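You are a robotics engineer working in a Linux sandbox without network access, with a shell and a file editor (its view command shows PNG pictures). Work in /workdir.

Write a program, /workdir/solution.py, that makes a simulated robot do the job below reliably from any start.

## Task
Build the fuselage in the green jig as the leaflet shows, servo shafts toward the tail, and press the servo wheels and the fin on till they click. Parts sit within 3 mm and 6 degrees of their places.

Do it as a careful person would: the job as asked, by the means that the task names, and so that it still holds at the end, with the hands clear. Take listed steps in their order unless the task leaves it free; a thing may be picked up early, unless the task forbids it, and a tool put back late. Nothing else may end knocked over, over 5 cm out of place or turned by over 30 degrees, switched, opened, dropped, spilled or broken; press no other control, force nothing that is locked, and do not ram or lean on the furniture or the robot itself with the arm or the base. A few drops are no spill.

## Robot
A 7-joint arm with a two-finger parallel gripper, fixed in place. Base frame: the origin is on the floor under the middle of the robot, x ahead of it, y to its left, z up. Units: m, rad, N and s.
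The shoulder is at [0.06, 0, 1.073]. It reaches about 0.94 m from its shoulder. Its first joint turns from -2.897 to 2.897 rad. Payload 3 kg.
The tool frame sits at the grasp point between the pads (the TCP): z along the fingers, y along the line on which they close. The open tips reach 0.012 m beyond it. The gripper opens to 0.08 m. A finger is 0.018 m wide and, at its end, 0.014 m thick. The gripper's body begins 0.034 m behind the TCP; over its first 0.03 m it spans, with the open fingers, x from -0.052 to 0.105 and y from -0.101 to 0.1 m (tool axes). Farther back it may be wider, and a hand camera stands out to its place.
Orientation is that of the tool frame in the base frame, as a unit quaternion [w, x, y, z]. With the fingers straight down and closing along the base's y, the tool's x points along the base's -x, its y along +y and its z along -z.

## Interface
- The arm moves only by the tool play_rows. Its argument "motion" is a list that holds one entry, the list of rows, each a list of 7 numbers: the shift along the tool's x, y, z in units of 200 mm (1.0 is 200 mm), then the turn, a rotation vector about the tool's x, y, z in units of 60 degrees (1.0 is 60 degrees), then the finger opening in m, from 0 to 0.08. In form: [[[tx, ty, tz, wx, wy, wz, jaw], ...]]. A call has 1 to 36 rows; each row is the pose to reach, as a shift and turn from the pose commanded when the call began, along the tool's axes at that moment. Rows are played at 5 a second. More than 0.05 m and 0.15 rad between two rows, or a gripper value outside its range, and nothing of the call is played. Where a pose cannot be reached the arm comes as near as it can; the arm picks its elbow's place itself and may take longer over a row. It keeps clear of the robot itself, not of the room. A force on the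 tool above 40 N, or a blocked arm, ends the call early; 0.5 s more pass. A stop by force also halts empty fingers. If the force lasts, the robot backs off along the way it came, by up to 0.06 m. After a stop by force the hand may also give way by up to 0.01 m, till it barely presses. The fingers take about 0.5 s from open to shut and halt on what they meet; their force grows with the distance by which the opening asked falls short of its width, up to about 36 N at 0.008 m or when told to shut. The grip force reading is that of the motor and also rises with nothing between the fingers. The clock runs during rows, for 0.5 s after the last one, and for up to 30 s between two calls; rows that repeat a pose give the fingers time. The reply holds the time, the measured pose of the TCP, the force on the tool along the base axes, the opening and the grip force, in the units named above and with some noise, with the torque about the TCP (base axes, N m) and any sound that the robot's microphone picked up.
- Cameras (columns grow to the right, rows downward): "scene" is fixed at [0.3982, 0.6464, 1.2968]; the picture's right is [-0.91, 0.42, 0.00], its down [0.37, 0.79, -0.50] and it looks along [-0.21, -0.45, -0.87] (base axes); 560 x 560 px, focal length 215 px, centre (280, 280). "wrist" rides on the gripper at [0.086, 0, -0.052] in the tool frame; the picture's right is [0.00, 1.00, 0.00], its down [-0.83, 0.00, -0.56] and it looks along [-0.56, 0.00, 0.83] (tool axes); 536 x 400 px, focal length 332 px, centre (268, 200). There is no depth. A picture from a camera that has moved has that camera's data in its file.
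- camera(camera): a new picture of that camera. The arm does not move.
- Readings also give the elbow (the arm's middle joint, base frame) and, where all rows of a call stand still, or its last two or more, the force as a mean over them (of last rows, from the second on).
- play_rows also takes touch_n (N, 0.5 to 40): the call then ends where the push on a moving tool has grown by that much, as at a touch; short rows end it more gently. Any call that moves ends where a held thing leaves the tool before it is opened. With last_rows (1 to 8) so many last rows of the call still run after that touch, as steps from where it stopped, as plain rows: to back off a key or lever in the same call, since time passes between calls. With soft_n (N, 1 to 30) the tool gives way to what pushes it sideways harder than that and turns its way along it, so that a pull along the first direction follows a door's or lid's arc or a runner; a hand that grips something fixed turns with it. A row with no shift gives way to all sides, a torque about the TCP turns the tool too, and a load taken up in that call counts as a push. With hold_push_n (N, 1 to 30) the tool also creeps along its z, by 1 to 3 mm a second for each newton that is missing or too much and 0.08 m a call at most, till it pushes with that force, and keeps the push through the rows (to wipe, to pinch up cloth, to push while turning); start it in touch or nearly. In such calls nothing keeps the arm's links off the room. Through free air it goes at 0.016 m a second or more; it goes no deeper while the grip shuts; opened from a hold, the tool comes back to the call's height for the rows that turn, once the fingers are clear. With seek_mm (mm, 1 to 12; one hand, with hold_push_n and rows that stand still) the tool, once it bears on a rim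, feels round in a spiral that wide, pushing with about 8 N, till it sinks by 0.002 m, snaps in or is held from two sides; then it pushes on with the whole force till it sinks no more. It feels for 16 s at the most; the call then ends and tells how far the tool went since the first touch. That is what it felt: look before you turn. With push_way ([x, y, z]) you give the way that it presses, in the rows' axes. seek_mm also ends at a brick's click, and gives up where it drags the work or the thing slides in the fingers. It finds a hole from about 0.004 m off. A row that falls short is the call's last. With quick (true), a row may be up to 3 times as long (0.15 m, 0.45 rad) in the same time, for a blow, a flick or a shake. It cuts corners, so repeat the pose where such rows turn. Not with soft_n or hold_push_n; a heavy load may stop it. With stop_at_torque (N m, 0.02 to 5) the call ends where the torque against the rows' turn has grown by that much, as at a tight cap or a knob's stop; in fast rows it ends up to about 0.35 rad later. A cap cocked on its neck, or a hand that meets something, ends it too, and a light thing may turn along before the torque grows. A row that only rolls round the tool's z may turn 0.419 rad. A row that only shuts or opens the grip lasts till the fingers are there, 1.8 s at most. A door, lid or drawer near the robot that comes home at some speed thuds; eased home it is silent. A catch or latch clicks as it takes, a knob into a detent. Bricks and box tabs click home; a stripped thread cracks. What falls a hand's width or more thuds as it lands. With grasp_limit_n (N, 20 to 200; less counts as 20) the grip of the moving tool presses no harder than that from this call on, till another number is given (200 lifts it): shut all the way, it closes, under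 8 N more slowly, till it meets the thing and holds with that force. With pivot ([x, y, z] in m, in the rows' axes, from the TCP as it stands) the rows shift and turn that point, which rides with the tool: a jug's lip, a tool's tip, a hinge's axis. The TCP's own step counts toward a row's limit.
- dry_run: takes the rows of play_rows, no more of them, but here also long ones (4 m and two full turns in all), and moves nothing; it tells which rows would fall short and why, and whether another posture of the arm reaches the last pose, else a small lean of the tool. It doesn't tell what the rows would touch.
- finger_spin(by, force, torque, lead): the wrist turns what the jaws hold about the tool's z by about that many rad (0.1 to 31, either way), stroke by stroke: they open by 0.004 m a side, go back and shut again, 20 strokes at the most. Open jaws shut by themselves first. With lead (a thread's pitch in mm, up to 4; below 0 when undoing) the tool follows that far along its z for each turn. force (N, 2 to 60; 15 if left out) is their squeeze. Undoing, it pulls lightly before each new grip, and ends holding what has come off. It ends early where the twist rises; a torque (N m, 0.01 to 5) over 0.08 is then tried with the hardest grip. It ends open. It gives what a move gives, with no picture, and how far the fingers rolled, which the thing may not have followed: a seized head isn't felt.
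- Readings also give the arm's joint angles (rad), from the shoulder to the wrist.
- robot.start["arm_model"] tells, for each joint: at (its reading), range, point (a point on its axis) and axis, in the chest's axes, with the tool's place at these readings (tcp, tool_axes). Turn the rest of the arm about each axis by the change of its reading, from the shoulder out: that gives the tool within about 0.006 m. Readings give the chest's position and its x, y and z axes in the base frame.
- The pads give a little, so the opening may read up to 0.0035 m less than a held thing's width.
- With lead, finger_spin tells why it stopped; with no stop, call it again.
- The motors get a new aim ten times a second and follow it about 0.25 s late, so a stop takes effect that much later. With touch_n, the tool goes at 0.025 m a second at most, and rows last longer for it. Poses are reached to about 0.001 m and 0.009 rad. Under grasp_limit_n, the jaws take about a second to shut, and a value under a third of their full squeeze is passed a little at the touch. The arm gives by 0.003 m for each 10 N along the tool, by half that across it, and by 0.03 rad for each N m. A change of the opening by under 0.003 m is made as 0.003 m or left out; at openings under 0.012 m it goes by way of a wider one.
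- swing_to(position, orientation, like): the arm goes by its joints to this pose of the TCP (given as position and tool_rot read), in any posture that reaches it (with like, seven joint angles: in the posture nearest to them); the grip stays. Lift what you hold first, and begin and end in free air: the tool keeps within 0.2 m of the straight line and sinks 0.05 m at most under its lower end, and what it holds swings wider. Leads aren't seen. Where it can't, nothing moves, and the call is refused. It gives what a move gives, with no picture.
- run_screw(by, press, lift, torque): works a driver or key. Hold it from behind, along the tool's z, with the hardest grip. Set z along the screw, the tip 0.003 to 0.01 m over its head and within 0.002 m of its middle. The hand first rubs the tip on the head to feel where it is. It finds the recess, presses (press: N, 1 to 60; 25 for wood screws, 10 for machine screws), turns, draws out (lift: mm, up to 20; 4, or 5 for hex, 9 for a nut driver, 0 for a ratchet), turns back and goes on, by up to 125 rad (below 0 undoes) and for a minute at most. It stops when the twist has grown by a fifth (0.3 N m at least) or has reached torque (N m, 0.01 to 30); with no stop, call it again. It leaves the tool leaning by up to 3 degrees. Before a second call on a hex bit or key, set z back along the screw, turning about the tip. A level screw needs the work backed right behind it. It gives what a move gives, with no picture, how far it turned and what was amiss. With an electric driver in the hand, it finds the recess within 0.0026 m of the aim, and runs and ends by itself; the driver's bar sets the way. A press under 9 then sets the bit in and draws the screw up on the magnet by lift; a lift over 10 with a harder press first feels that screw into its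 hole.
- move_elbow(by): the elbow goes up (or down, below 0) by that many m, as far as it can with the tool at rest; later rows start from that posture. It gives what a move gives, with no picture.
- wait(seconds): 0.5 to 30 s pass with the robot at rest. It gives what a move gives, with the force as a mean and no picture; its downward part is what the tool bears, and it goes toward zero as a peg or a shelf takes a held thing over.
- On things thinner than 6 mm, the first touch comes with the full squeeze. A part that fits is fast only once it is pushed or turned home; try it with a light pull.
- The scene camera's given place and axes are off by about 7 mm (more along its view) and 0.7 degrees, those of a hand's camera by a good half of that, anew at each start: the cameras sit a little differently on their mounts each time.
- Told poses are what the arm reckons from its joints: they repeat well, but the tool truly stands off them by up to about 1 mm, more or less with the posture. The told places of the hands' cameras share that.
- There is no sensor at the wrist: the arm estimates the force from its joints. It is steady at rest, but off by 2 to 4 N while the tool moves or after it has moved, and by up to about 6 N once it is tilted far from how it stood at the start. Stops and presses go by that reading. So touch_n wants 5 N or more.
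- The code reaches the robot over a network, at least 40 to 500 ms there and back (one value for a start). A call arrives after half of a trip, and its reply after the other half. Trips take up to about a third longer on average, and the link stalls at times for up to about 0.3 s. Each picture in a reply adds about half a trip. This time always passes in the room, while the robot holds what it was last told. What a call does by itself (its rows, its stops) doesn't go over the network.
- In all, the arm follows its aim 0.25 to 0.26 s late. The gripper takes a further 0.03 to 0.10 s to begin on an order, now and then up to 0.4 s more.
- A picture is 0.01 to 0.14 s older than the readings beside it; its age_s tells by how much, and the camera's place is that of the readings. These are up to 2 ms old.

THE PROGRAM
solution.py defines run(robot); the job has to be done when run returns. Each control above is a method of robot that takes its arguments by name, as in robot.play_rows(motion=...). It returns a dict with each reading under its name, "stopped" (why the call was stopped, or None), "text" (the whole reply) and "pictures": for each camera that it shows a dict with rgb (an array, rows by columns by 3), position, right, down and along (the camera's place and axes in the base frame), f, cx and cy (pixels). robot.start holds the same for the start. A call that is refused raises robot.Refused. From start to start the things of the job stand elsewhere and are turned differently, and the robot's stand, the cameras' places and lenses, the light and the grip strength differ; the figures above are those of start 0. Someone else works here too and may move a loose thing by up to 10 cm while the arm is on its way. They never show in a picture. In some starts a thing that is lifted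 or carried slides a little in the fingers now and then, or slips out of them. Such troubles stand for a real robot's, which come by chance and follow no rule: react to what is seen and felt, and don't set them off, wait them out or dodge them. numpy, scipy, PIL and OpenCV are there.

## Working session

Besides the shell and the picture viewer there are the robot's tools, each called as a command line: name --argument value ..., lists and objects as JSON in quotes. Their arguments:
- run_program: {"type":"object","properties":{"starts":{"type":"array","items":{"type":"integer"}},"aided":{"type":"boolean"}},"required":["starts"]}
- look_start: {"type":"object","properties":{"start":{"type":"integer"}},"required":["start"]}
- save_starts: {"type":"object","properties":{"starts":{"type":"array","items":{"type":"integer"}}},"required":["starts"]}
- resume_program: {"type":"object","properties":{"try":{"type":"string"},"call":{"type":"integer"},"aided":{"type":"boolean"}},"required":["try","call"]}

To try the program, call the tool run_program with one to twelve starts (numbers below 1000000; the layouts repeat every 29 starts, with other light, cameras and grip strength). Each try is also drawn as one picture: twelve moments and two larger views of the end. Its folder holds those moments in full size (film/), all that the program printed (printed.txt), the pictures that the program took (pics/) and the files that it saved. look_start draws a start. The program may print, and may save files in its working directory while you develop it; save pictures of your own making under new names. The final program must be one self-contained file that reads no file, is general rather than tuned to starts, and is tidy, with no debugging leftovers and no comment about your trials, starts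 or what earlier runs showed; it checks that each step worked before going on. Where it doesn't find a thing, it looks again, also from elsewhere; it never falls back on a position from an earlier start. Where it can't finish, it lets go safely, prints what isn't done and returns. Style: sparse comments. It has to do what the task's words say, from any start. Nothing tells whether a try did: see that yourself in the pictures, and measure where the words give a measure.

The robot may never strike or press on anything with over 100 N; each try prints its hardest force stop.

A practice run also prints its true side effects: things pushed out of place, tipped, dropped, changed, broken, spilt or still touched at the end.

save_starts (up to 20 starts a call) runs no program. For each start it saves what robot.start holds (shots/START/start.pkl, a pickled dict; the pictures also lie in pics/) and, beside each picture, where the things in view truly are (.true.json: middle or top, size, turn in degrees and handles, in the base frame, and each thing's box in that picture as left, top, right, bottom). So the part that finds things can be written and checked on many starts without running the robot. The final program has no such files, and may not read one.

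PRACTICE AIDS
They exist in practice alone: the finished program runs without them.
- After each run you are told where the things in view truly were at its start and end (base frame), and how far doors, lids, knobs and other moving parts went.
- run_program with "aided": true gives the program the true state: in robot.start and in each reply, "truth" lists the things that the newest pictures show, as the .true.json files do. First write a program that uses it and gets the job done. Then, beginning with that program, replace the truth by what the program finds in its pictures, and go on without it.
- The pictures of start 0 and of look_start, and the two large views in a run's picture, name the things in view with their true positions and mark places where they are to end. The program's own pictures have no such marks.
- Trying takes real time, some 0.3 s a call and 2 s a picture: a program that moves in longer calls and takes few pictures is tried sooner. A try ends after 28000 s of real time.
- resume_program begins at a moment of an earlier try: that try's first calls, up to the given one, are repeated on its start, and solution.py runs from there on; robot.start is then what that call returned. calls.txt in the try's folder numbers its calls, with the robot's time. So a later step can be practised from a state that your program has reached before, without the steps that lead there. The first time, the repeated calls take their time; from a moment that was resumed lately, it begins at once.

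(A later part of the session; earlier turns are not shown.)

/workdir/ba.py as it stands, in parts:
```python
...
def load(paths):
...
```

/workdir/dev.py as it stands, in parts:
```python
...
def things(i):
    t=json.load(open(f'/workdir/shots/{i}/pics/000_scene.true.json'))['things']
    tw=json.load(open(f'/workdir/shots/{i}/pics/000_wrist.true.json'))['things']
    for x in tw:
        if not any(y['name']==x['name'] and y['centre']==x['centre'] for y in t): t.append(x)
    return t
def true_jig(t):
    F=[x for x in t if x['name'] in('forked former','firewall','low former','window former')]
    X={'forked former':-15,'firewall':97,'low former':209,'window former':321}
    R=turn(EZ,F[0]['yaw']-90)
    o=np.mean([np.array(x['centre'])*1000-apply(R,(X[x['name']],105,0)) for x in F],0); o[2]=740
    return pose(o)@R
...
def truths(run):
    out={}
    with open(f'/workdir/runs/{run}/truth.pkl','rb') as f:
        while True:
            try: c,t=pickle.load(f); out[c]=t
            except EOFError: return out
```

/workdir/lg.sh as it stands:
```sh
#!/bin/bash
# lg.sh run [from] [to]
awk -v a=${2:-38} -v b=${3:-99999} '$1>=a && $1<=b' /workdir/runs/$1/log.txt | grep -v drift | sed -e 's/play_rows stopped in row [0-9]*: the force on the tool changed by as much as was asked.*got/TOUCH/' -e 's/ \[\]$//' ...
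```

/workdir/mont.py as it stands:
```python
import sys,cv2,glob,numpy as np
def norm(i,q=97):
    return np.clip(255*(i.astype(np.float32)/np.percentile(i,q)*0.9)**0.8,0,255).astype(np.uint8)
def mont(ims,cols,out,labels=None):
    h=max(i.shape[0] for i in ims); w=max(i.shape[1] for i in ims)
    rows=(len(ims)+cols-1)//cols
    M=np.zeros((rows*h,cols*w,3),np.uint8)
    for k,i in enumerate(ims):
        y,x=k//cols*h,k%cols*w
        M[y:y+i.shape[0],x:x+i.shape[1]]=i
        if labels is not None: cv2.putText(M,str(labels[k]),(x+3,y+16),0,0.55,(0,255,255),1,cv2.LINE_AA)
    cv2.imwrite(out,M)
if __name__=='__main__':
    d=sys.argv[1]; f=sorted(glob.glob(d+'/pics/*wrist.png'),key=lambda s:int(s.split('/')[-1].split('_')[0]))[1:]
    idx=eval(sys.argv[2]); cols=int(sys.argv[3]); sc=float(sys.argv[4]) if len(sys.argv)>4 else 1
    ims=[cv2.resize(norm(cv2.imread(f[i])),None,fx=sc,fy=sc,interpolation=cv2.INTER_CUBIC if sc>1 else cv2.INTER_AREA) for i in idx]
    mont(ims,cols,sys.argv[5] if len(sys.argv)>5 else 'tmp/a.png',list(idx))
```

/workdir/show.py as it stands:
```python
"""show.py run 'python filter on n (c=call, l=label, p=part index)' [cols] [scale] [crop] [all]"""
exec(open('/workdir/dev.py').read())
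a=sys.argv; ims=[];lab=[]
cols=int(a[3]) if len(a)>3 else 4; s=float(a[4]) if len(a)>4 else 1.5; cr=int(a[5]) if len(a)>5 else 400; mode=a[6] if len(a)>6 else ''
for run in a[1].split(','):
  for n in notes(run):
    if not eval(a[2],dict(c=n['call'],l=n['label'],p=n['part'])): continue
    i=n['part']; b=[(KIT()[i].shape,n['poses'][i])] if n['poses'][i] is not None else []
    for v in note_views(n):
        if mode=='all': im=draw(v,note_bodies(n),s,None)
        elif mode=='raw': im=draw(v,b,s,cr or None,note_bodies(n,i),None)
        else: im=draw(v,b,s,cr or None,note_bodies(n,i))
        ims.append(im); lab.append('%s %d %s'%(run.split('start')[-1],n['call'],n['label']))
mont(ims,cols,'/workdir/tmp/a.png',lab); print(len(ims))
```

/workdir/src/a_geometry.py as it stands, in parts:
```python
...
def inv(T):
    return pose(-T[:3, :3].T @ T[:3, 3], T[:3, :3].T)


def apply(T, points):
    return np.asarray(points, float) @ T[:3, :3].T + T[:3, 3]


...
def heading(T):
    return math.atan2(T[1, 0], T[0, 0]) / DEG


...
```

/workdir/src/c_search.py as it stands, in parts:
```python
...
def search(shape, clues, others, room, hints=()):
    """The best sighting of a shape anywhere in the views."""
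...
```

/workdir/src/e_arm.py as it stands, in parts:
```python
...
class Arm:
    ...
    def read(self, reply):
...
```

```bash
cd /workdir && ./lg.sh 015_start5 385 690 | grep -vE "firm|find|pre-grasp|down |TOUCH"
```

```text
388 check boom .61 .72 [.5 0 -.1|.6 -.1 -.3]
389 ===== 9 servo plate clock 604.70 cpu 43.87 real 548.33
395 plan (-4.1 0 11.3|0 -20.0 180.0) 73 (80.00 80.00) 6.00
405 gripped 71.70 73 [.2, 2.6, -.6] [0 .1 .4|.3 -.1 -.1]
411 in hand False [.1 -.1 -.1|-.4 -.6 -.4]
411 base side .55 [0 -.1 -.3|-.1 -.1 .2]
411 base side .60 [.1 .1 -.4|-.1 0 .2]
414 in hand False [.1 -.1 -.1|-.4 -.6 -.4]
414 base side .56 [.1 0 -.3|-.1 -.2 .2]
414 base side .53 [.2 .1 -.4|-.1 0 .1]
415 lined up [0 -.5 -.1|.1 0 .2]
416 pushed .66 [-1.7, 1.7, 1.4] [.3 -.2 -.6|.1 0 .2]
416 centre [-.1, -.5, 0]
424 check servo plate .62 .79 [-.2 .1 0|-.1 -.3 -.2]
425 ===== 10 servo clock 661.90 cpu 45.87 real 598.75
431 plan (0 0 14.7|-90.0 0 180.0) 22.80 (36.80 44.80) 1.52
440 gripped 21.80 22.80 [.9, .3, 2.8] [.3 -.1 -.2|.2 .1 -.2]
445 in hand False [-.2 0 .2|.5 .1 -.2]
445 base servo plate .58 [0 .1 .3|0 -.3 -.4]
448 in hand False [-.2 .1 .2|.5 -.2 -.2]
448 base servo plate .55 [.5 .2 .4|.3 -.2 -.3]
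449 lined up [.2 -.2 .5|-.1 -.2 -.2]
450 pushed -.75 [.8, .6, 4.9] [-1.2 0 .7|-.1 .2 .3]
450 centre [-.6, -1.3, 0]
451 centre [-.6, -.2, 0]
459 check servo .44 .71 [.1 -.8 .5|-.2 0 .4]
460 ===== 11 servo clock 707.50 cpu 47.98 real 631.11
474 aside servo (-50.0 -170.0 16.0|120.0 0 0) (5.0 0 3.7|180.0 -30.0 180.0) 11.80 (25.80 25.80) 2.56
483 gripped 11.60 11.80 [-.8, 2.5, .9] [.1 -.1 0|.1 -.2 -.2]
484 TROUBLE no free way for the arm
489 in hand False [-.2 0 -.2|.1 -.3 -.1]
495 ===== 11 servo clock 785.20 cpu 53.44 real 693.84
502 plan (0 0 14.7|-90.0 0 180.0) 22.80 (36.80 44.80) 1.52
511 gripped 21.80 22.80 [1.3, 1.3, 2.0] [.1 1.1 .3|.2 0 .2]
516 in hand False [-.1 .1 .2|.6 .1 -.2]
516 base servo plate .64 [.2 -.1 .4|.1 -.2 .1]
519 in hand False [0 .1 .1|.7 .1 -.2]
519 base servo plate .61 [.2 -.3 .4|.1 -.2 .1]
520 lined up [.1 .3 .3|.1 .1 -.1]
521 pushed -.46 [.1, -.2, 4.1] [-.6 .2 .5|0 0 -.1]
521 centre [-.1, -.4, 0]
529 check servo .41 .67 [.2 -.3 .2|-.4 -.1 -.3]
530 ===== 12 servo wheel clock 832.50 cpu 55.38 real 728.45
536 plan (0 0 13.2|60.0 0 180.0) 21 (35.00 35.00) 1.02
545 gripped 19.40 21 [.8, .9, 1.7] [-.1 -.6 -.8|0 .1 0]
550 in hand False [-.2 .6 -.3|-.4 -.2 0]
550 base servo .42 [-.1 -.3 .3|-.2 -.1 .4]
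553 in hand False [-.2 .3 -.4|-.4 -.1 0]
553 base servo .40 [-.3 -.3 .3|-.1 -.2 .4]
554 lined up [0 -.8 0|0 -.4 .5]
555 pushed .17 [.5, 0, 7.1] [.5 .2 -.2|-.1 .1 -.2]
556 bore 15 {} -.73 [1.5, -.4, 14.4] [1.1 -1.1 .7|.4 .1 -.2]
557 !! play_rows  snap
557 bore 20 {} -1.73 [.9, -.7, 19.0] [.4 -1.0 1.7|.1 .2 .1]
558 bore 4 {} -.74 [2.1, 1.7, 3.2] [-1.7 1.8 .7|-.2 -.2 .1]
558 centre [-.4, 2.6, 0]
559 centre [-.2, .4, 0]
566 check servo wheel .79 .88 [.9 -.8 .1|.3 -.8 .4]
567 ===== 13 servo wheel clock 891.70 cpu 58.78 real 774.41
573 plan (0 0 13.2|90.0 0 180.0) 21 (35.00 35.00) 1.08
582 gripped 19.40 21 [1.7, -.5, 1.5] [.9 -.3 -.3|-.2 .1 -.2]
587 in hand False [-.4 .5 -.7|-.2 -.2 0]
587 base servo .42 [.6 -.3 .2|-.4 -.1 -.4]
590 in hand False [-.4 .5 -.7|-.2 -.2 0]
590 base servo .44 [.7 -.2 .2|-.4 -.2 -.5]
591 lined up [.4 -.7 -.1|.1 0 -.2]
592 pushed .01 [1.8, -.1, 6.7] [.3 -.5 0|.2 .3 -.2]
593 bore 15 {} -1.09 [1.8, -.8, 14.1] [1.1 .2 1.1|0 .2 .4]
594 !! play_rows  snap
594 bore 20 {} -1.69 [1.4, -.7, 20.2] [.9 -.2 1.7|-.1 .4 -.2]
595 bore 4 {} -.89 [1.3, 1.1, 4.8] [-1.6 .1 .9|-.1 -.7 -.1]
595 centre [-.8, 1.8, 0]
596 centre [-.7, .2, 0]
603 check servo wheel .73 .81 [.6 -.2 -.1|0 .5 13.8]
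604 ===== 14 dowel clock 948.20 cpu 61.38 real 819.94
610 plan (0 -46.0 3.0|90.0 0 180.0) 6 (20.00 20.00) 2.04
619 gripped 4.80 6 [-.1, 1.0, 1.8] [-.4 .1 -.2|-.1 0 -.2]
624 in hand False [-.1 0 0|0 -.1 0]
624 base side .00 [.1 0 -.3|-.1 -.2 .2]
624 base side .00 [.2 .1 -.4|-.1 0 .1]
627 in hand False [-.1 0 -.1|0 0 0]
627 base side .00 [.1 0 -.3|-.1 -.2 .2]
627 base side .00 [.2 .1 -.4|-.1 0 .1]
628 lined up [-.2 .4 .2|-.3 .1 0]
629 pushed 67.78 [.3, -.2, .3] [-67.8 -.3 .1|-.2 .1 0]
631 in hand False [-.1 -.1 0|0 -.3 .1]
631 base side .00 [.1 0 -.3|-.1 -.2 .2]
631 base side .41 [-.2 -1.0 -.3|-.9 -.1 0]
631 threaded [[0, 0, 0], [-.5, -.3, 0]]
632 pushed 22.88 [.5, .5, 1.9] [-22.9 .2 -.2|.2 .1 0]
634 in hand False [-.1 0 -.1|0 -.1 .1]
634 base side .00 [.1 0 -.3|-.1 -.2 .2]
634 base side .51 [.1 0 .1|0 -.1 -.1]
635 pushed 10.08 [.3, -.2, -.2] [-10.1 .2 -.4|.2 -.2 -.1]
637 in hand False [0 0 -.1|0 0 .1]
637 base side .00 [.1 0 -.3|-.1 -.2 .2]
637 base side .52 [.4 .3 .2|.3 0 -.1]
637 threaded [[0, 0, 0], [.4, 0, .1]]
638 pushed -.14 [.4, .6, .8] [.1 -.1 0|.1 0 -.1]
638 centre [0, -.1, 0]
646 check dowel .45 .55 [.1 -1.0 -.1|.8 0 0]
647 ===== 15 dowel clock 1009.80 cpu 63.47 real 868.23
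653 plan (0 46.5 3.0|-90.0 -10.0 180.0) 6 (20.00 28.00) 1.91
662 gripped 4.80 6 [2.0, 1.0, 1.3] [0 .6 .2|.2 -.2 .1]
668 in hand False [-.1 0 -.1|0 -.1 .1]
668 base side .00 [.1 0 -.3|-.1 -.2 .2]
668 base side .00 [.4 .3 .2|.3 0 -.1]
671 in hand False [-.1 0 -.1|0 -.1 .1]
671 base side .00 [.1 0 -.3|-.1 -.2 .2]
671 base side .00 [.4 .3 .2|.3 0 -.1]
672 lined up [-.7 -.3 -1.1|0 -.1 0]
673 pushed 67.87 [0, .9, .3] [-66.9 .1 -11.3|0 -.1 .1]
675 in hand False [-.1 -.1 -.1|0 -.1 .1]
675 base side .57 [0 .4 -.3|.5 -.2 -.1]
675 base side .00 [.4 .3 .2|.3 0 -.1]
675 threaded [[-.2, -.3, 0], [0, 0, 0]]
676 pushed 23.30 [2.0, -.2, .6] [-22.7 1.0 -5.3|-.2 .3 -.1]
678 in hand False [-.1 0 -.1|0 -.1 0]
678 base side .50 [-.4 .8 -.3|.4 -.1 -.3]
678 base side .00 [.4 .3 .2|.3 0 -.1]
679 pushed 9.70 [3.4, .7, 1.0] [-9.6 -.3 -1.6|-.2 -.1 .4]
681 in hand False [-.1 0 -.1|0 -.1 0]
681 base side .59 [-.3 -.7 -.2|-.4 -.1 .1]
681 base side .47 [.4 .3 .2|-3.2 0 -.1]
681 threaded [[.1, -.4, .1], [0, 3.4, -.1]]
682 pushed -1.40 [2.7, 1.1, -1.0] [1.4 .7 .1|0 -.1 -.1]
682 centre [.5, -.2, 0]
690 check dowel .46 .67 [-.3 -.2 -.4|.2 0 0]
```

```bash
cd /workdir && python3 show.py 015_start5 "l=='review' or (l=='check' and p==16)" 3 1.0 0 all
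```

```text
7
```

View /workdir/tmp/a.png

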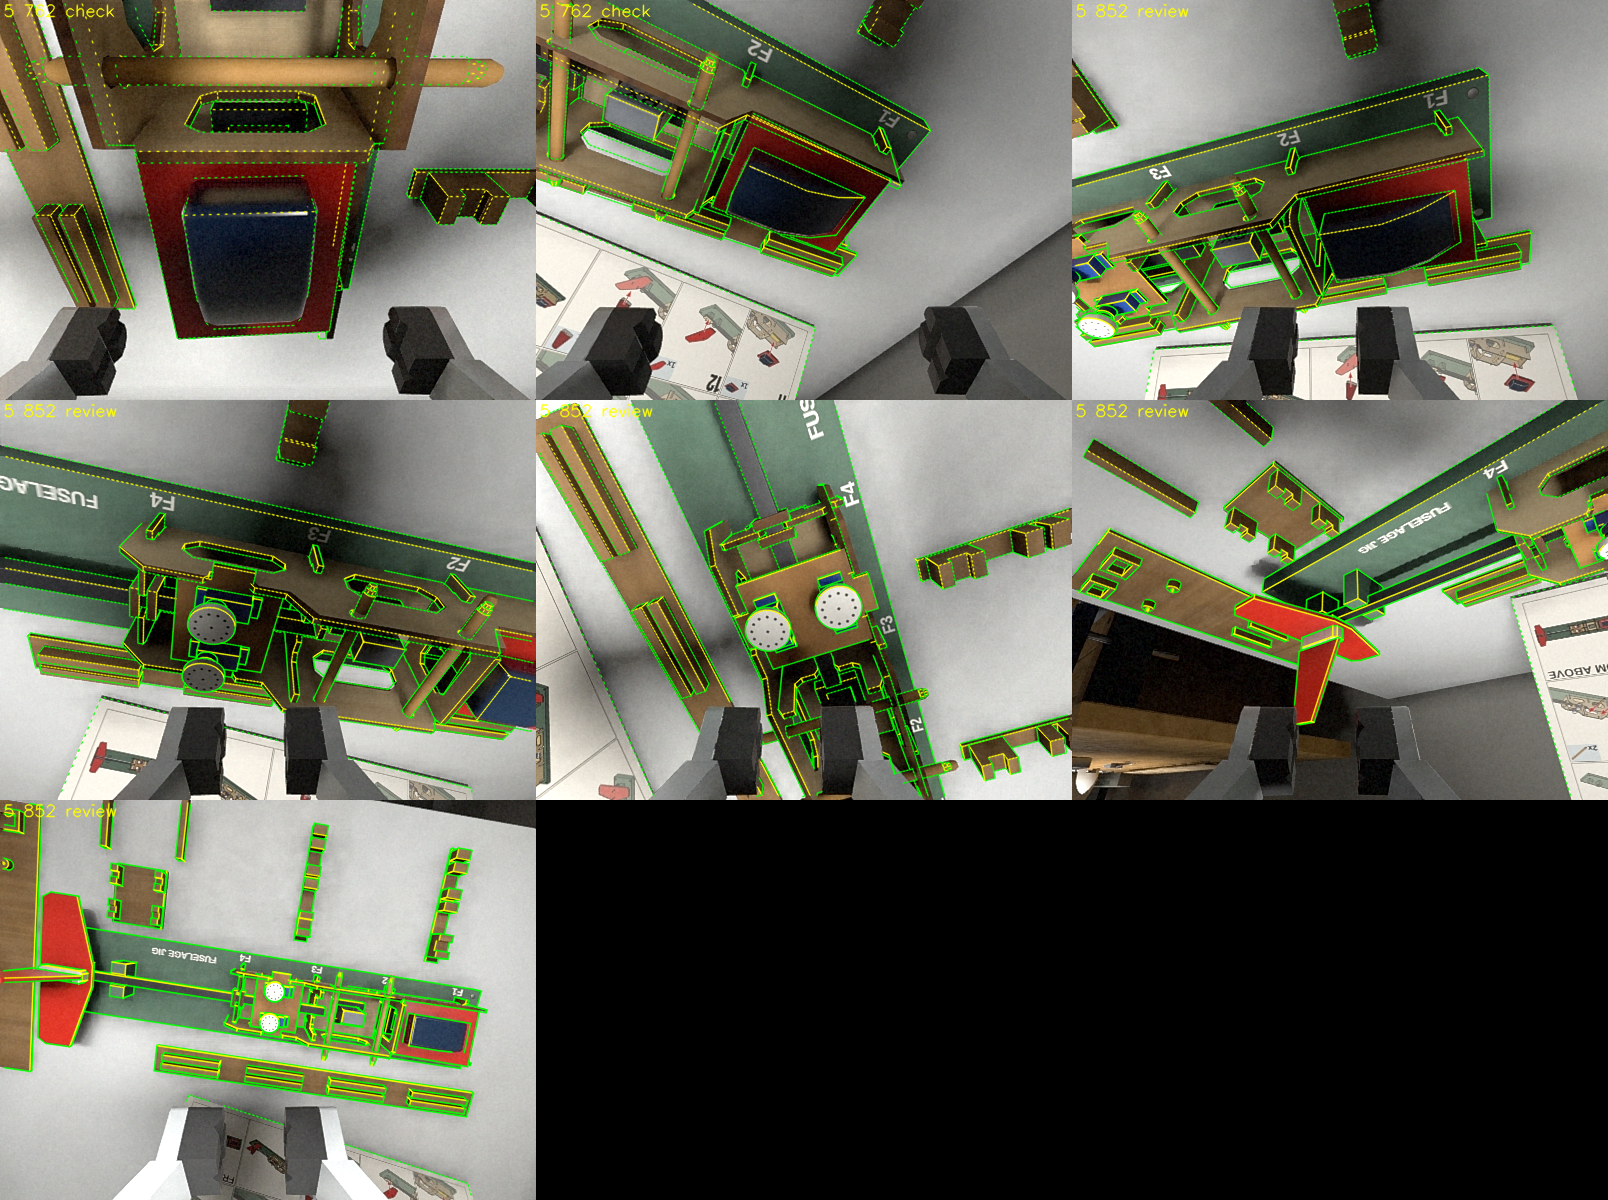

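```bash
cd /workdir && cat > hist.py <<'EOF'
"""hist.py run 'regex of names' [from] [to]: changes of the aided truth in J"""
import re
exec(open('/workdir/dev.py').read())
run=sys.argv[1]; T=truths(run); a=int(sys.argv[3]) if len(sys.argv)>3 else 0; b=int(sys.argv[4]) if len(sys.argv)>4 else 99999
s=int(run.split('start')[1])%29
Jt=true_jig(things(s))
seen=[]
for c in sorted(T):
    for t in T[c]:
        if 'yaw' not in t or not re.search(sys.argv[2],t['name']): continue
        p=apply(inv(Jt),np.array(t['centre'])*1000); yaw=(t['yaw']-heading(Jt)+180)%360-180
        old=[x for x in seen if x[0]==t['name'] and np.linalg.norm(x[1]-p)<15]
        if old and np.linalg.norm(old[0][1]-p)<0.9 and abs(old[0][2]-t['tilt'])<1.5: continue
        seen=[x for x in seen if not any(x is o for o in old)]+[(t['name'],p,t['tilt'])]
        if a<=c<=b: print(c,t['name'],p.round(1),'tilt',t['tilt'],'yaw %.0f'%yaw)
EOF
python3 hist.py 015_start5 "side|dowel|plate|hatch|servo" 400; python3 - <<'EOF'
import pickle
f=open('/workdir/runs/015_start5/truth.pkl','rb')
T={}
while True:
    try: c,t=pickle.load(f); T[c]=t
    except EOFError: break
c=sorted(T)[-4]
for t in T[c]: print(t)
EOF
```

```text
404 servo plate [582.2 -22.3  13. ] tilt 15 yaw 77
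406 servo plate [582.2 -22.3  38. ] tilt 15 yaw 77
407 servo plate [582.2 -22.3 121. ] tilt 15 yaw 77
408 servo plate [224.4   0.3 126. ] tilt 1 yaw 1
409 servo plate [225.1  -0.4 101. ] tilt 1 yaw 0
410 servo plate [225.1  -0.4 100. ] tilt 1 yaw 0
412 servo plate [225.8   0.3  77. ] tilt 1 yaw 0
415 servo plate [225.1   1.1  69. ] tilt 0 yaw 0
416 servo plate [225.1   1.1  61. ] tilt 0 yaw 0
417 servo plate [225.1  -0.4  60. ] tilt 0 yaw 0
439 micro servo [321.3 -61.2  16. ] tilt 1 yaw 4
441 micro servo [322.  -61.9  42. ] tilt 1 yaw 4
442 micro servo [321.3 -61.2 113. ] tilt 1 yaw 4
443 micro servo [224.4  17.3 112. ] tilt 1 yaw 0
446 micro servo [225.1  16.6  88. ] tilt 1 yaw 0
449 micro servo [225.1  16.6  80. ] tilt 0 yaw 0
450 micro servo [225.1  18.   62. ] tilt 1 yaw -1
450 servo plate [225.1   1.1  60. ] tilt 0 yaw 0
451 fuselage side [135.3 -32.2  49. ] tilt 1 yaw 0
451 fuselage side [134.6  30.8  49. ] tilt 0 yaw 0
451 micro servo [225.1  16.6  62. ] tilt 1 yaw -1
451 servo plate [225.1  -0.4  60. ] tilt 0 yaw 0
452 fuselage side [135.3 -30.8  49. ] tilt 0 yaw 0
452 fuselage side [135.3  31.5  49. ] tilt 0 yaw 0
452 servo plate [225.8   0.3  61. ] tilt 1 yaw 0
453 servo plate [225.8   0.3  60. ] tilt 0 yaw 0
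484 micro servo [561.  264.8  41. ] tilt 0 yaw -100
485 micro servo [558.9 265.5 317. ] tilt 0 yaw -100
486 micro servo [ -69.7 -189.2  112. ] tilt 0 yaw 90
487 micro servo [ -70.4 -189.9   51. ] tilt 0 yaw 90
488 micro servo [ -70.4 -189.9   52. ] tilt 0 yaw 90
490 micro servo [ -69.7 -190.6   29. ] tilt 0 yaw 90
491 micro servo [ -69.7 -190.6   16. ] tilt 0 yaw 90
510 micro servo [ -69.7 -189.2   16. ] tilt 1 yaw 90
512 micro servo [ -69.7 -189.2   41. ] tilt 1 yaw 90
513 micro servo [ -69.7 -189.2  113. ] tilt 1 yaw 90
514 micro servo [225.8 -16.6 112. ] tilt 1 yaw 0
517 micro servo [225.1 -17.3  88. ] tilt 0 yaw -1
520 micro servo [225.1 -17.3  80. ] tilt 1 yaw -1
521 micro servo [225.8 -16.6  62. ] tilt 1 yaw -1
522 micro servo [225.1 -17.3  62. ] tilt 0 yaw 0
555 micro servo [225.8 -16.6  62. ] tilt 0 yaw -1
555 micro servo [225.8  17.3  62. ] tilt 1 yaw 1
556 micro servo [225.1 -15.9  62. ] tilt 0 yaw 0
556 micro servo [225.1  18.   61. ] tilt 1 yaw 1
556 servo plate [225.1   1.1  60. ] tilt 0 yaw 0
558 fuselage side [135.3 -32.2  49. ] tilt 4 yaw 0
558 fuselage side [135.3  30.   49. ] tilt 1 yaw 0
558 micro servo [225.8 -19.5  62. ] tilt 0 yaw -1
558 micro servo [225.8  14.5  62. ] tilt 1 yaw 0
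558 servo plate [225.8  -2.5  60. ] tilt 0 yaw 0
559 fuselage side [135.3 -30.8  49. ] tilt 1 yaw 0
559 fuselage side [136.   32.2  49. ] tilt 2 yaw 0
559 micro servo [225.8 -16.6  62. ] tilt 0 yaw 0
559 micro servo [226.5  16.6  62. ] tilt 1 yaw 1
559 servo plate [225.8   0.3  60. ] tilt 0 yaw 0
560 fuselage side [135.3  31.5  49. ] tilt 2 yaw 0
560 micro servo [225.8 -18.   62. ] tilt 0 yaw -1
560 servo plate [226.5  -0.4  61. ] tilt 0 yaw 0
581 servo wheel [ 601.3 -155.9    9. ] tilt 4 yaw -1
583 servo wheel [ 602.  -156.6   34. ] tilt 4 yaw -1
584 servo wheel [ 601.3 -155.9   94. ] tilt 4 yaw -1
585 servo wheel [230.8 -17.3 118. ] tilt 4 yaw 90
592 fuselage side [136.   32.2  49. ] tilt 2 yaw 0
592 micro servo [225.1 -15.9  62. ] tilt 0 yaw 0
592 micro servo [225.8  17.3  62. ] tilt 0 yaw 0
592 servo plate [225.8   0.3  60. ] tilt 0 yaw 0
593 micro servo [225.1 -15.9  61. ] tilt 1 yaw 0
595 fuselage side [135.3 -32.2  49. ] tilt 4 yaw 0
595 fuselage side [136.   30.8  49. ] tilt 1 yaw 0
595 micro servo [226.5 -18.7  62. ] tilt 1 yaw 0
595 micro servo [225.8  14.5  62. ] tilt 0 yaw 1
595 servo plate [225.8  -2.5  60. ] tilt 0 yaw 0
596 fuselage side [136.  -31.5  49. ] tilt 2 yaw 0
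596 fuselage side [135.3  31.5  49. ] tilt 1 yaw 0
596 micro servo [226.5 -17.3  62. ] tilt 1 yaw 0
596 micro servo [225.8  15.9  62. ] tilt 0 yaw 1
596 servo plate [225.8  -1.1  60. ] tilt 0 yaw 0
597 micro servo [225.8 -16.6  62. ] tilt 0 yaw 0
597 servo plate [225.8  -1.1  61. ] tilt 0 yaw 0
620 wing dowel [409.7 -80.3  45. ] tilt 9 yaw 90
621 wing dowel [409.7 -80.3 105. ] tilt 9 yaw 90
622 wing dowel [107.  -91.6  97. ] tilt 10 yaw -180
625 wing dowel [106.3 -90.9  72. ] tilt 10 yaw -180
628 wing dowel [107.  -84.5  72. ] tilt 9 yaw -180
629 wing dowel [107.  -67.5  72. ] tilt 9 yaw -180
629 fuselage side [135.3 -30.8  49. ] tilt 0 yaw 0
629 micro servo [225.1  16.6  62. ] tilt 0 yaw 0
629 servo plate [225.1  -0.4  61. ] tilt 0 yaw -1
632 wing dowel [107.  -22.3  72. ] tilt 10 yaw -180
632 micro servo [225.8  15.9  62. ] tilt 0 yaw 1
632 servo plate [225.8  -1.1  60. ] tilt 0 yaw 0
633 servo plate [225.1  -0.4  60. ] tilt 0 yaw 0
635 wing dowel [107.   -9.6  72. ] tilt 10 yaw -180
635 servo plate [225.8  -1.1  60. ] tilt 0 yaw 0
638 wing dowel [107.    0.3  72. ] tilt 10 yaw -180
638 micro servo [225.1  16.6  62. ] tilt 0 yaw 1
638 servo plate [225.1  -0.4  60. ] tilt 0 yaw 0
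639 micro servo [225.8  15.9  62. ] tilt 0 yaw 1
646 micro servo [225.1 -17.3  62. ] tilt 0 yaw 0
661 wing dowel [ 410.4 -120.6   20. ] tilt 9 yaw 90
663 wing dowel [ 410.4 -120.6   44. ] tilt 9 yaw 90
664 wing dowel [ 410.4 -120.6  104. ] tilt 9 yaw 90
665 wing dowel [163.6  92.3 109. ] tilt 8 yaw -180
666 wing dowel [162.9  91.6  98. ] tilt 8 yaw -180
669 wing dowel [162.9  91.6  72. ] tilt 8 yaw -180
672 wing dowel [163.6  85.2  73. ] tilt 8 yaw -180
673 wing dowel [163.6  68.2  71. ] tilt 8 yaw -180
673 fuselage side [134.6  30.8  49. ] tilt 0 yaw 0
673 servo plate [225.8  -1.1  61. ] tilt 0 yaw 0
676 wing dowel [162.2  23.   76. ] tilt 8 yaw -180
676 wing dowel [107.   -5.3  73. ] tilt 10 yaw -179
676 fuselage side [135.3 -32.2  49. ] tilt 4 yaw 0
676 fuselage side [135.3  30.   52. ] tilt 2 yaw 0
676 micro servo [225.1  13.8  64. ] tilt 3 yaw 0
676 servo plate [225.1  -3.2  62. ] tilt 3 yaw 0
677 wing dowel [162.2  23.   75. ] tilt 8 yaw -180
678 micro servo [225.1 -20.2  63. ] tilt 2 yaw 0
679 wing dowel [162.9   9.5  72. ] tilt 8 yaw -180
679 wing dowel [107.   -5.3  72. ] tilt 9 yaw -180
679 fuselage side [134.6 -32.9  49. ] tilt 4 yaw 0
679 fuselage side [134.6  30.8  49. ] tilt 0 yaw 0
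679 micro servo [224.4 -19.5  62. ] tilt 0 yaw 0
679 micro servo [225.1  13.8  62. ] tilt 0 yaw 0
679 servo plate [224.4  -2.5  61. ] tilt 0 yaw 0
682 wing dowel [162.9  -0.4  72. ] tilt 8 yaw -180
682 wing dowel [107.   -6.7  72. ] tilt 9 yaw -180
682 fuselage side [135.3 -32.2  49. ] tilt 4 yaw 0
682 micro servo [225.1 -20.2  62. ] tilt 0 yaw 0
682 servo plate [225.1  -3.2  61. ] tilt 0 yaw 0
744 nose hatch [435.1 178.5  39. ] tilt 0 yaw 106
745 nose hatch [435.8 179.2 243. ] tilt 0 yaw 106
746 nose hatch [ 40.6   0.3 132. ] tilt 0 yaw 0
747 nose hatch [ 40.6   0.3 108. ] tilt 0 yaw 0
750 nose hatch [39.9 -0.4 83. ] tilt 1 yaw 0
751 nose hatch [39.9 -0.4 84. ] tilt 1 yaw 0
753 nose hatch [39.9 -0.4 77. ] tilt 0 yaw 0
754 nose hatch [39.9  1.1 70. ] tilt 0 yaw 0
754 wing dowel [162.9   1.1  72. ] tilt 9 yaw -180
754 wing dowel [107.   -5.3  72. ] tilt 9 yaw -180
754 micro servo [225.1  15.2  62. ] tilt 0 yaw 0
754 servo plate [225.1  -1.8  61. ] tilt 0 yaw 0
755 nose hatch [40.6  1.8 69. ] tilt 4 yaw 0
755 wing dowel [106.3  -4.6  72. ] tilt 9 yaw -180
755 fuselage side [134.6 -31.5  49. ] tilt 2 yaw 0
755 fuselage side [134.6  32.2  49. ] tilt 3 yaw 0
755 micro servo [224.4  15.9  62. ] tilt 0 yaw 1
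755 servo plate [224.4  -1.1  61. ] tilt 0 yaw 0
788 nose hatch [40.6  0.3 69. ] tilt 5 yaw 0
788 wing dowel [162.9  -0.4  72. ] tilt 9 yaw -180
788 wing dowel [107.   -6.7  72. ] tilt 9 yaw -180
788 fuselage side [135.3 -32.2  49. ] tilt 3 yaw 0
788 fuselage side [135.3  31.5  49. ] tilt 1 yaw 0
788 micro servo [224.4  14.5  62. ] tilt 0 yaw 1
788 servo plate [224.4  -2.5  61. ] tilt 0 yaw 0
789 fuselage side [134.6  30.8  49. ] tilt 1 yaw 0
824 nose hatch [40.6  0.3 69. ] tilt 7 yaw 0
826 fuselage side [135.3  31.5  49. ] tilt 1 yaw 0
827 wing dowel [162.9   1.1  72. ] tilt 9 yaw -180
827 wing dowel [107.   -5.3  72. ] tilt 9 yaw -180
827 fuselage side [134.6 -31.5  49. ] tilt 3 yaw 0
827 fuselage side [134.6  32.2  49. ] tilt 3 yaw 0
827 micro servo [225.1  15.2  62. ] tilt 0 yaw 1
827 servo plate [225.1  -1.8  61. ] tilt 0 yaw 0
828 wing dowel [162.9  -0.4  72. ] tilt 9 yaw -180
828 wing dowel [107.   -6.7  72. ] tilt 9 yaw -180
828 fuselage side [135.3 -32.2  49. ] tilt 4 yaw 0
828 fuselage side [135.3  31.5  49. ] tilt 1 yaw 0
828 micro servo [224.4  14.5  62. ] tilt 0 yaw 1
828 servo plate [224.4  -2.5  61. ] tilt 0 yaw 0
{'name': 'forked former', 'centre': [0.355, 0.5, 0.782], 'size': [0.003, 0.078, 0.075], 'yaw': 135.0, 'tilt': 0, 'foot_top_z': [0.745, 0.82]}
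{'name': 'firewall', 'centre': [0.228, 0.627, 0.773], 'size': [0.003, 0.078, 0.055], 'yaw': -45.0, 'tilt': 0, 'foot_top_z': [0.745, 0.8]}
{'name': 'low former', 'centre': [0.419, 0.436, 0.769], 'size': [0.003, 0.078, 0.049], 'yaw': 135.0, 'tilt': 0, 'foot_top_z': [0.745, 0.794]}
{'name': 'window former', 'centre': [0.291, 0.564, 0.782], 'size': [0.003, 0.078, 0.075], 'yaw': 135.0, 'tilt': 0, 'foot_top_z': [0.745, 0.82]}
{'name': 'nose hatch', 'centre': [0.257, 0.599, 0.809], 'size': [0.085, 0.065, 0.028], 'yaw': -45.0, 'tilt': 8, 'foot_top_z': [0.788, 0.829]}
{'name': 'wing dowel', 'centre': [0.343, 0.512, 0.812], 'size': [0.006, 0.1, 0.006], 'yaw': 135.0, 'tilt': 9, 'foot_top_z': [0.808, 0.815]}
{'name': 'wing dowel', 'centre': [0.299, 0.547, 0.812], 'size': [0.006, 0.1, 0.006], 'yaw': 135.0, 'tilt': 9, 'foot_top_z': [0.808, 0.815]}
{'name': 'fuselage side', 'centre': [0.301, 0.509, 0.789], 'size': [0.292, 0.003, 0.066], 'yaw': -45.0, 'tilt': 4, 'foot_top_z': [0.756, 0.822]}
{'name': 'fuselage side', 'centre': [0.346, 0.554, 0.789], 'size': [0.292, 0.003, 0.066], 'yaw': -45.0, 'tilt': 1, 'foot_top_z': [0.756, 0.822]}
{'name': 'tail boom', 'centre': [0.461, 0.394, 0.79], 'size': [0.326, 0.024, 0.03], 'yaw': -45.0, 'tilt': 0, 'foot_top_z': [0.775, 0.805]}
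{'name': 'tailplane', 'centre': [0.556, 0.299, 0.793], 'size': [0.058, 0.172, 0.004], 'yaw': -44.0, 'tilt': 0, 'foot_top_z': [0.791, 0.795]}
{'name': 'micro servo', 'centre': [0.373, 0.454, 0.802], 'size': [0.032, 0.012, 0.032], 'yaw': -45.0, 'tilt': 0, 'foot_top_z': [0.786, 0.819]}
{'name': 'micro servo', 'centre': [0.397, 0.479, 0.802], 'size': [0.032, 0.012, 0.032], 'yaw': -44.0, 'tilt': 0, 'foot_top_z': [0.786, 0.819]}
{'name': 'small battery', 'centre': [0.26, 0.596, 0.775], 'size': [0.062, 0.022, 0.032], 'yaw': -45.0, 'tilt': 0, 'foot_top_z': [0.759, 0.791]}
{'name': 'receiver', 'centre': [0.323, 0.531, 0.78], 'size': [0.026, 0.016, 0.042], 'yaw': 135.0, 'tilt': 0, 'foot_top_z': [0.759, 0.801]}
{'name': 'servo plate', 'centre': [0.385, 0.467, 0.801], 'size': [0.052, 0.073, 0.003], 'yaw': -45.0, 'tilt': 0, 'foot_top_z': [0.799, 0.802]}
```

```bash
cd /workdir
for s in 5 6 9 10; do echo "## $s"; python3 hist.py 015_start$s "hatch|fin|tailplane|plate|receiver|battery|wheel|servo|boom" | awk '{n=$2" "$3; print}' | sort -k2,3 -s | awk '{k=$2 $3; c[k]++; if (c[k]<=3) print}' | cut -c1-70; done | head -120
```

```text
## 5
1 micro servo [561.  264.8  16. ] tilt 0 yaw -99
1 micro servo [322.  -60.5  16. ] tilt 0 yaw 4
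439 micro servo [321.3 -61.2  16. ] tilt 1 yaw 4
1 nose hatch [435.1 178.5  14. ] tilt 0 yaw 106
744 nose hatch [435.1 178.5  39. ] tilt 0 yaw 106
745 nose hatch [435.8 179.2 243. ] tilt 0 yaw 106
99 receiver [134.6   1.1  40. ] tilt 1 yaw -180
93 receiver [135.3  -1.1  84. ] tilt 1 yaw -180
100 receiver [135.3   0.3  40. ] tilt 1 yaw -180
102 receiver [135.3  -1.1  40. ] tilt 0 yaw -180
91 receiver [136.   -0.4 132. ] tilt 1 yaw -180
92 receiver [136.   -0.4  83. ] tilt 1 yaw -180
95 receiver [136.   -0.4  59. ] tilt 1 yaw -180
1 receiver [571.6  71.8  25. ] tilt 0 yaw -120
89 receiver [571.6  71.8  50. ] tilt 0 yaw -119
90 receiver [571.6  71.8 110. ] tilt 0 yaw -119
87 receiver [573.   71.8  25. ] tilt 0 yaw -119
1 servo plate [582.2 -20.9  13. ] tilt 16 yaw 77
404 servo plate [582.2 -22.3  13. ] tilt 15 yaw 77
406 servo plate [582.2 -22.3  38. ] tilt 15 yaw 77
24 servo wheel [ 602.  -155.2    8. ] tilt 0 yaw -1
84 servo wheel [634.5 -84.5   8. ] tilt 0 yaw -6
581 servo wheel [ 601.3 -155.9    9. ] tilt 4 yaw -1
1 small battery [479. 303.  16.] tilt 0 yaw -173
52 small battery [478.3 303.7  16. ] tilt 0 yaw -173
54 small battery [479. 303.  41.] tilt 0 yaw -173
1 tail boom [114.8 -97.9  32. ] tilt 0 yaw 0
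341 tail boom [115.5 -98.6  32. ] tilt 3 yaw 0
342 tail boom [114.8 -99.4  32. ] tilt 3 yaw 0
9 tail fin [604.1 115.6  45. ] tilt 0 yaw 0
812 tail fin [604.1 114.2  45. ] tilt 0 yaw 0
814 tail fin [604.1 114.2  69. ] tilt 0 yaw 0
1 tailplane [ 428.1 -190.6   14. ] tilt 0 yaw 90
779 tailplane [ 428.1 -190.6   39. ] tilt 0 yaw 90
780 tailplane [ 428.1 -190.6   99. ] tilt 0 yaw 90
789 tailplane [4.648e+02 3.000e-01 5.300e+01] tilt 0 yaw 0
828 tailplane [4.648e+02 3.000e-01 5.300e+01] tilt 0 yaw 1
823 tailplane [4.662e+02 3.000e-01 5.300e+01] tilt 0 yaw 1
788 tailplane [465.5   1.1  53. ] tilt 0 yaw 0
790 tailplane [465.5   1.1  53. ] tilt 0 yaw 1
827 tailplane [465.5   1.1  53. ] tilt 0 yaw 1
## 6
1 micro servo [380.7  63.6  16. ] tilt 0 yaw -91
1 micro servo [634.5  31.8  20. ] tilt 0 yaw -174
477 micro servo [635.2  32.5  20. ] tilt 0 yaw -174
1 nose hatch [606.3 238.3  14. ] tilt 0 yaw -136
730 nose hatch [604.8 239.7  14. ] tilt 0 yaw -144
732 nose hatch [607.  237.6  14. ] tilt 0 yaw -144
1 receiver [ 676.3 -161.2   23. ] tilt 11 yaw -36
88 receiver [ 676.3 -161.2   48. ] tilt 12 yaw -36
89 receiver [ 676.3 -161.2  121. ] tilt 12 yaw -36
90 receiver [134.6  -0.  120. ] tilt 0 yaw 0
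94 receiver [134.6  -0.   58. ] tilt 1 yaw 0
97 receiver [134.6  -0.   51. ] tilt 0 yaw 0
98 receiver [135.3   0.7  40. ] tilt 0 yaw 0
91 receiver [136.7   0.7  84. ] tilt 0 yaw 0
92 receiver [136.7   0.7  85. ] tilt 0 yaw 0
1 servo plate [551.8 -32.5   5. ] tilt 0 yaw 5
442 servo plate [551.8 -31.1   6. ] tilt 0 yaw 5
444 servo plate [552.5 -31.8  31. ] tilt 0 yaw 5
27 servo wheel [631.7 -65.8   8. ] tilt 0 yaw -3
27 servo wheel [ 587.2 -108.9    8. ] tilt 0 yaw 0
547 servo wheel [632.4 -66.5   9. ] tilt 2 yaw -3
1 small battery [ 561.7 -227.7   16. ] tilt 0 yaw -17
53 small battery [ 561.7 -226.3   42. ] tilt 0 yaw -17
54 small battery [ 561.7 -227.7  114. ] tilt 0 yaw -17
1 tail boom [114.8 -97.6  32. ] tilt 0 yaw 0
340 tail boom [114.8 -97.6  57. ] tilt 0 yaw 0
341 tail boom [115.5 -98.3 106. ] tilt 0 yaw 0
9 tail fin [604.1 114.5  45. ] tilt 0 yaw 0
1 tailplane [ 399.8 -208.6   14. ] tilt 0 yaw 90
## 9
1 micro servo [ 600. -212.   16.] tilt 0 yaw -82
1 micro servo [ 642. -224.   16.] tilt 0 yaw 124
1 nose hatch [565. 223.  14.] tilt 0 yaw -123
90 receiver [134.   0. 121.] tilt 0 yaw -180
92 receiver [135.   0.  85.] tilt 0 yaw 179
94 receiver [135.   0.  58.] tilt 1 yaw -180
97 receiver [135.   0.  52.] tilt 1 yaw -180
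91 receiver [136.   0.  84.] tilt 0 yaw 179
98 receiver [136.   0.  40.] tilt 1 yaw 179
86 receiver [601. -13.  25.] tilt 0 yaw 155
88 receiver [601. -14.  50.] tilt 0 yaw 155
89 receiver [601. -14. 110.] tilt 0 yaw 155
1 receiver [602. -14.  25.] tilt 0 yaw 155
1 servo plate [ 477. -201.   17.] tilt 14 yaw -126
1 small battery [525. -65.  19.] tilt 6 yaw -160
53 small battery [525. -65.  44.] tilt 6 yaw -160
54 small battery [525. -65. 116.] tilt 6 yaw -160
1 tail boom [ 40. 158.  14.] tilt 1 yaw -9
340 tail boom [ 40. 158.  39.] tilt 1 yaw -9
341 tail boom [ 41. 158. 111.] tilt 1 yaw -9
1 tailplane [ 410. -185.   14.] tilt 0 yaw 90
## 10
1 micro servo [ 608. -205.    6.] tilt 90 yaw 19
1 micro servo [ 522. -213.   16.] tilt 0 yaw 108
508 micro servo [ 522. -213.   41.] tilt 0 yaw 108
1 nose hatch [423. 159.  14.] tilt 0 yaw -84
122 receiver [134.   0.  58.] tilt 0 yaw 0
118 receiver [135.  -1. 120.] tilt 0 yaw 0
119 receiver [135.   0.  84.] tilt 0 yaw 0
120 receiver [135.  -1.  83.] tilt 0 yaw 0
125 receiver [136.   0.  51.] tilt 0 yaw 0
1 receiver [563. 216.  21.] tilt 0 yaw 166
116 receiver [563. 216.  46.] tilt 0 yaw 166
117 receiver [563. 216. 179.] tilt 0 yaw 166
1 servo plate [623.  43.  15.] tilt 15 yaw -29
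423 servo plate [623.  43.  40.] tilt 14 yaw -29
424 servo plate [624.  43. 112.] tilt 14 yaw -29
1 small battery [610. -40.  20.] tilt 0 yaw -1
78 small battery [611. -39.  20.] tilt 1 yaw -2
80 small battery [610. -40.  45.] tilt 1 yaw -2
1 tail boom [ 20. -31.  31.] tilt 7 yaw -24
51 tail boom [ 19. -31.  31.] tilt 7 yaw -24
53 tail boom [ 19. -31.  56.] tilt 7 yaw -24
1 tailplane [ 391. -195.   14.] tilt 0 yaw 93
```

```bash
cd /workdir && python3 show.py 015_start5,015_start9,015_start10,015_start15,015_start6 "l=='inspect' and p<2" 6 2.0 260 raw
```

```text
32
```

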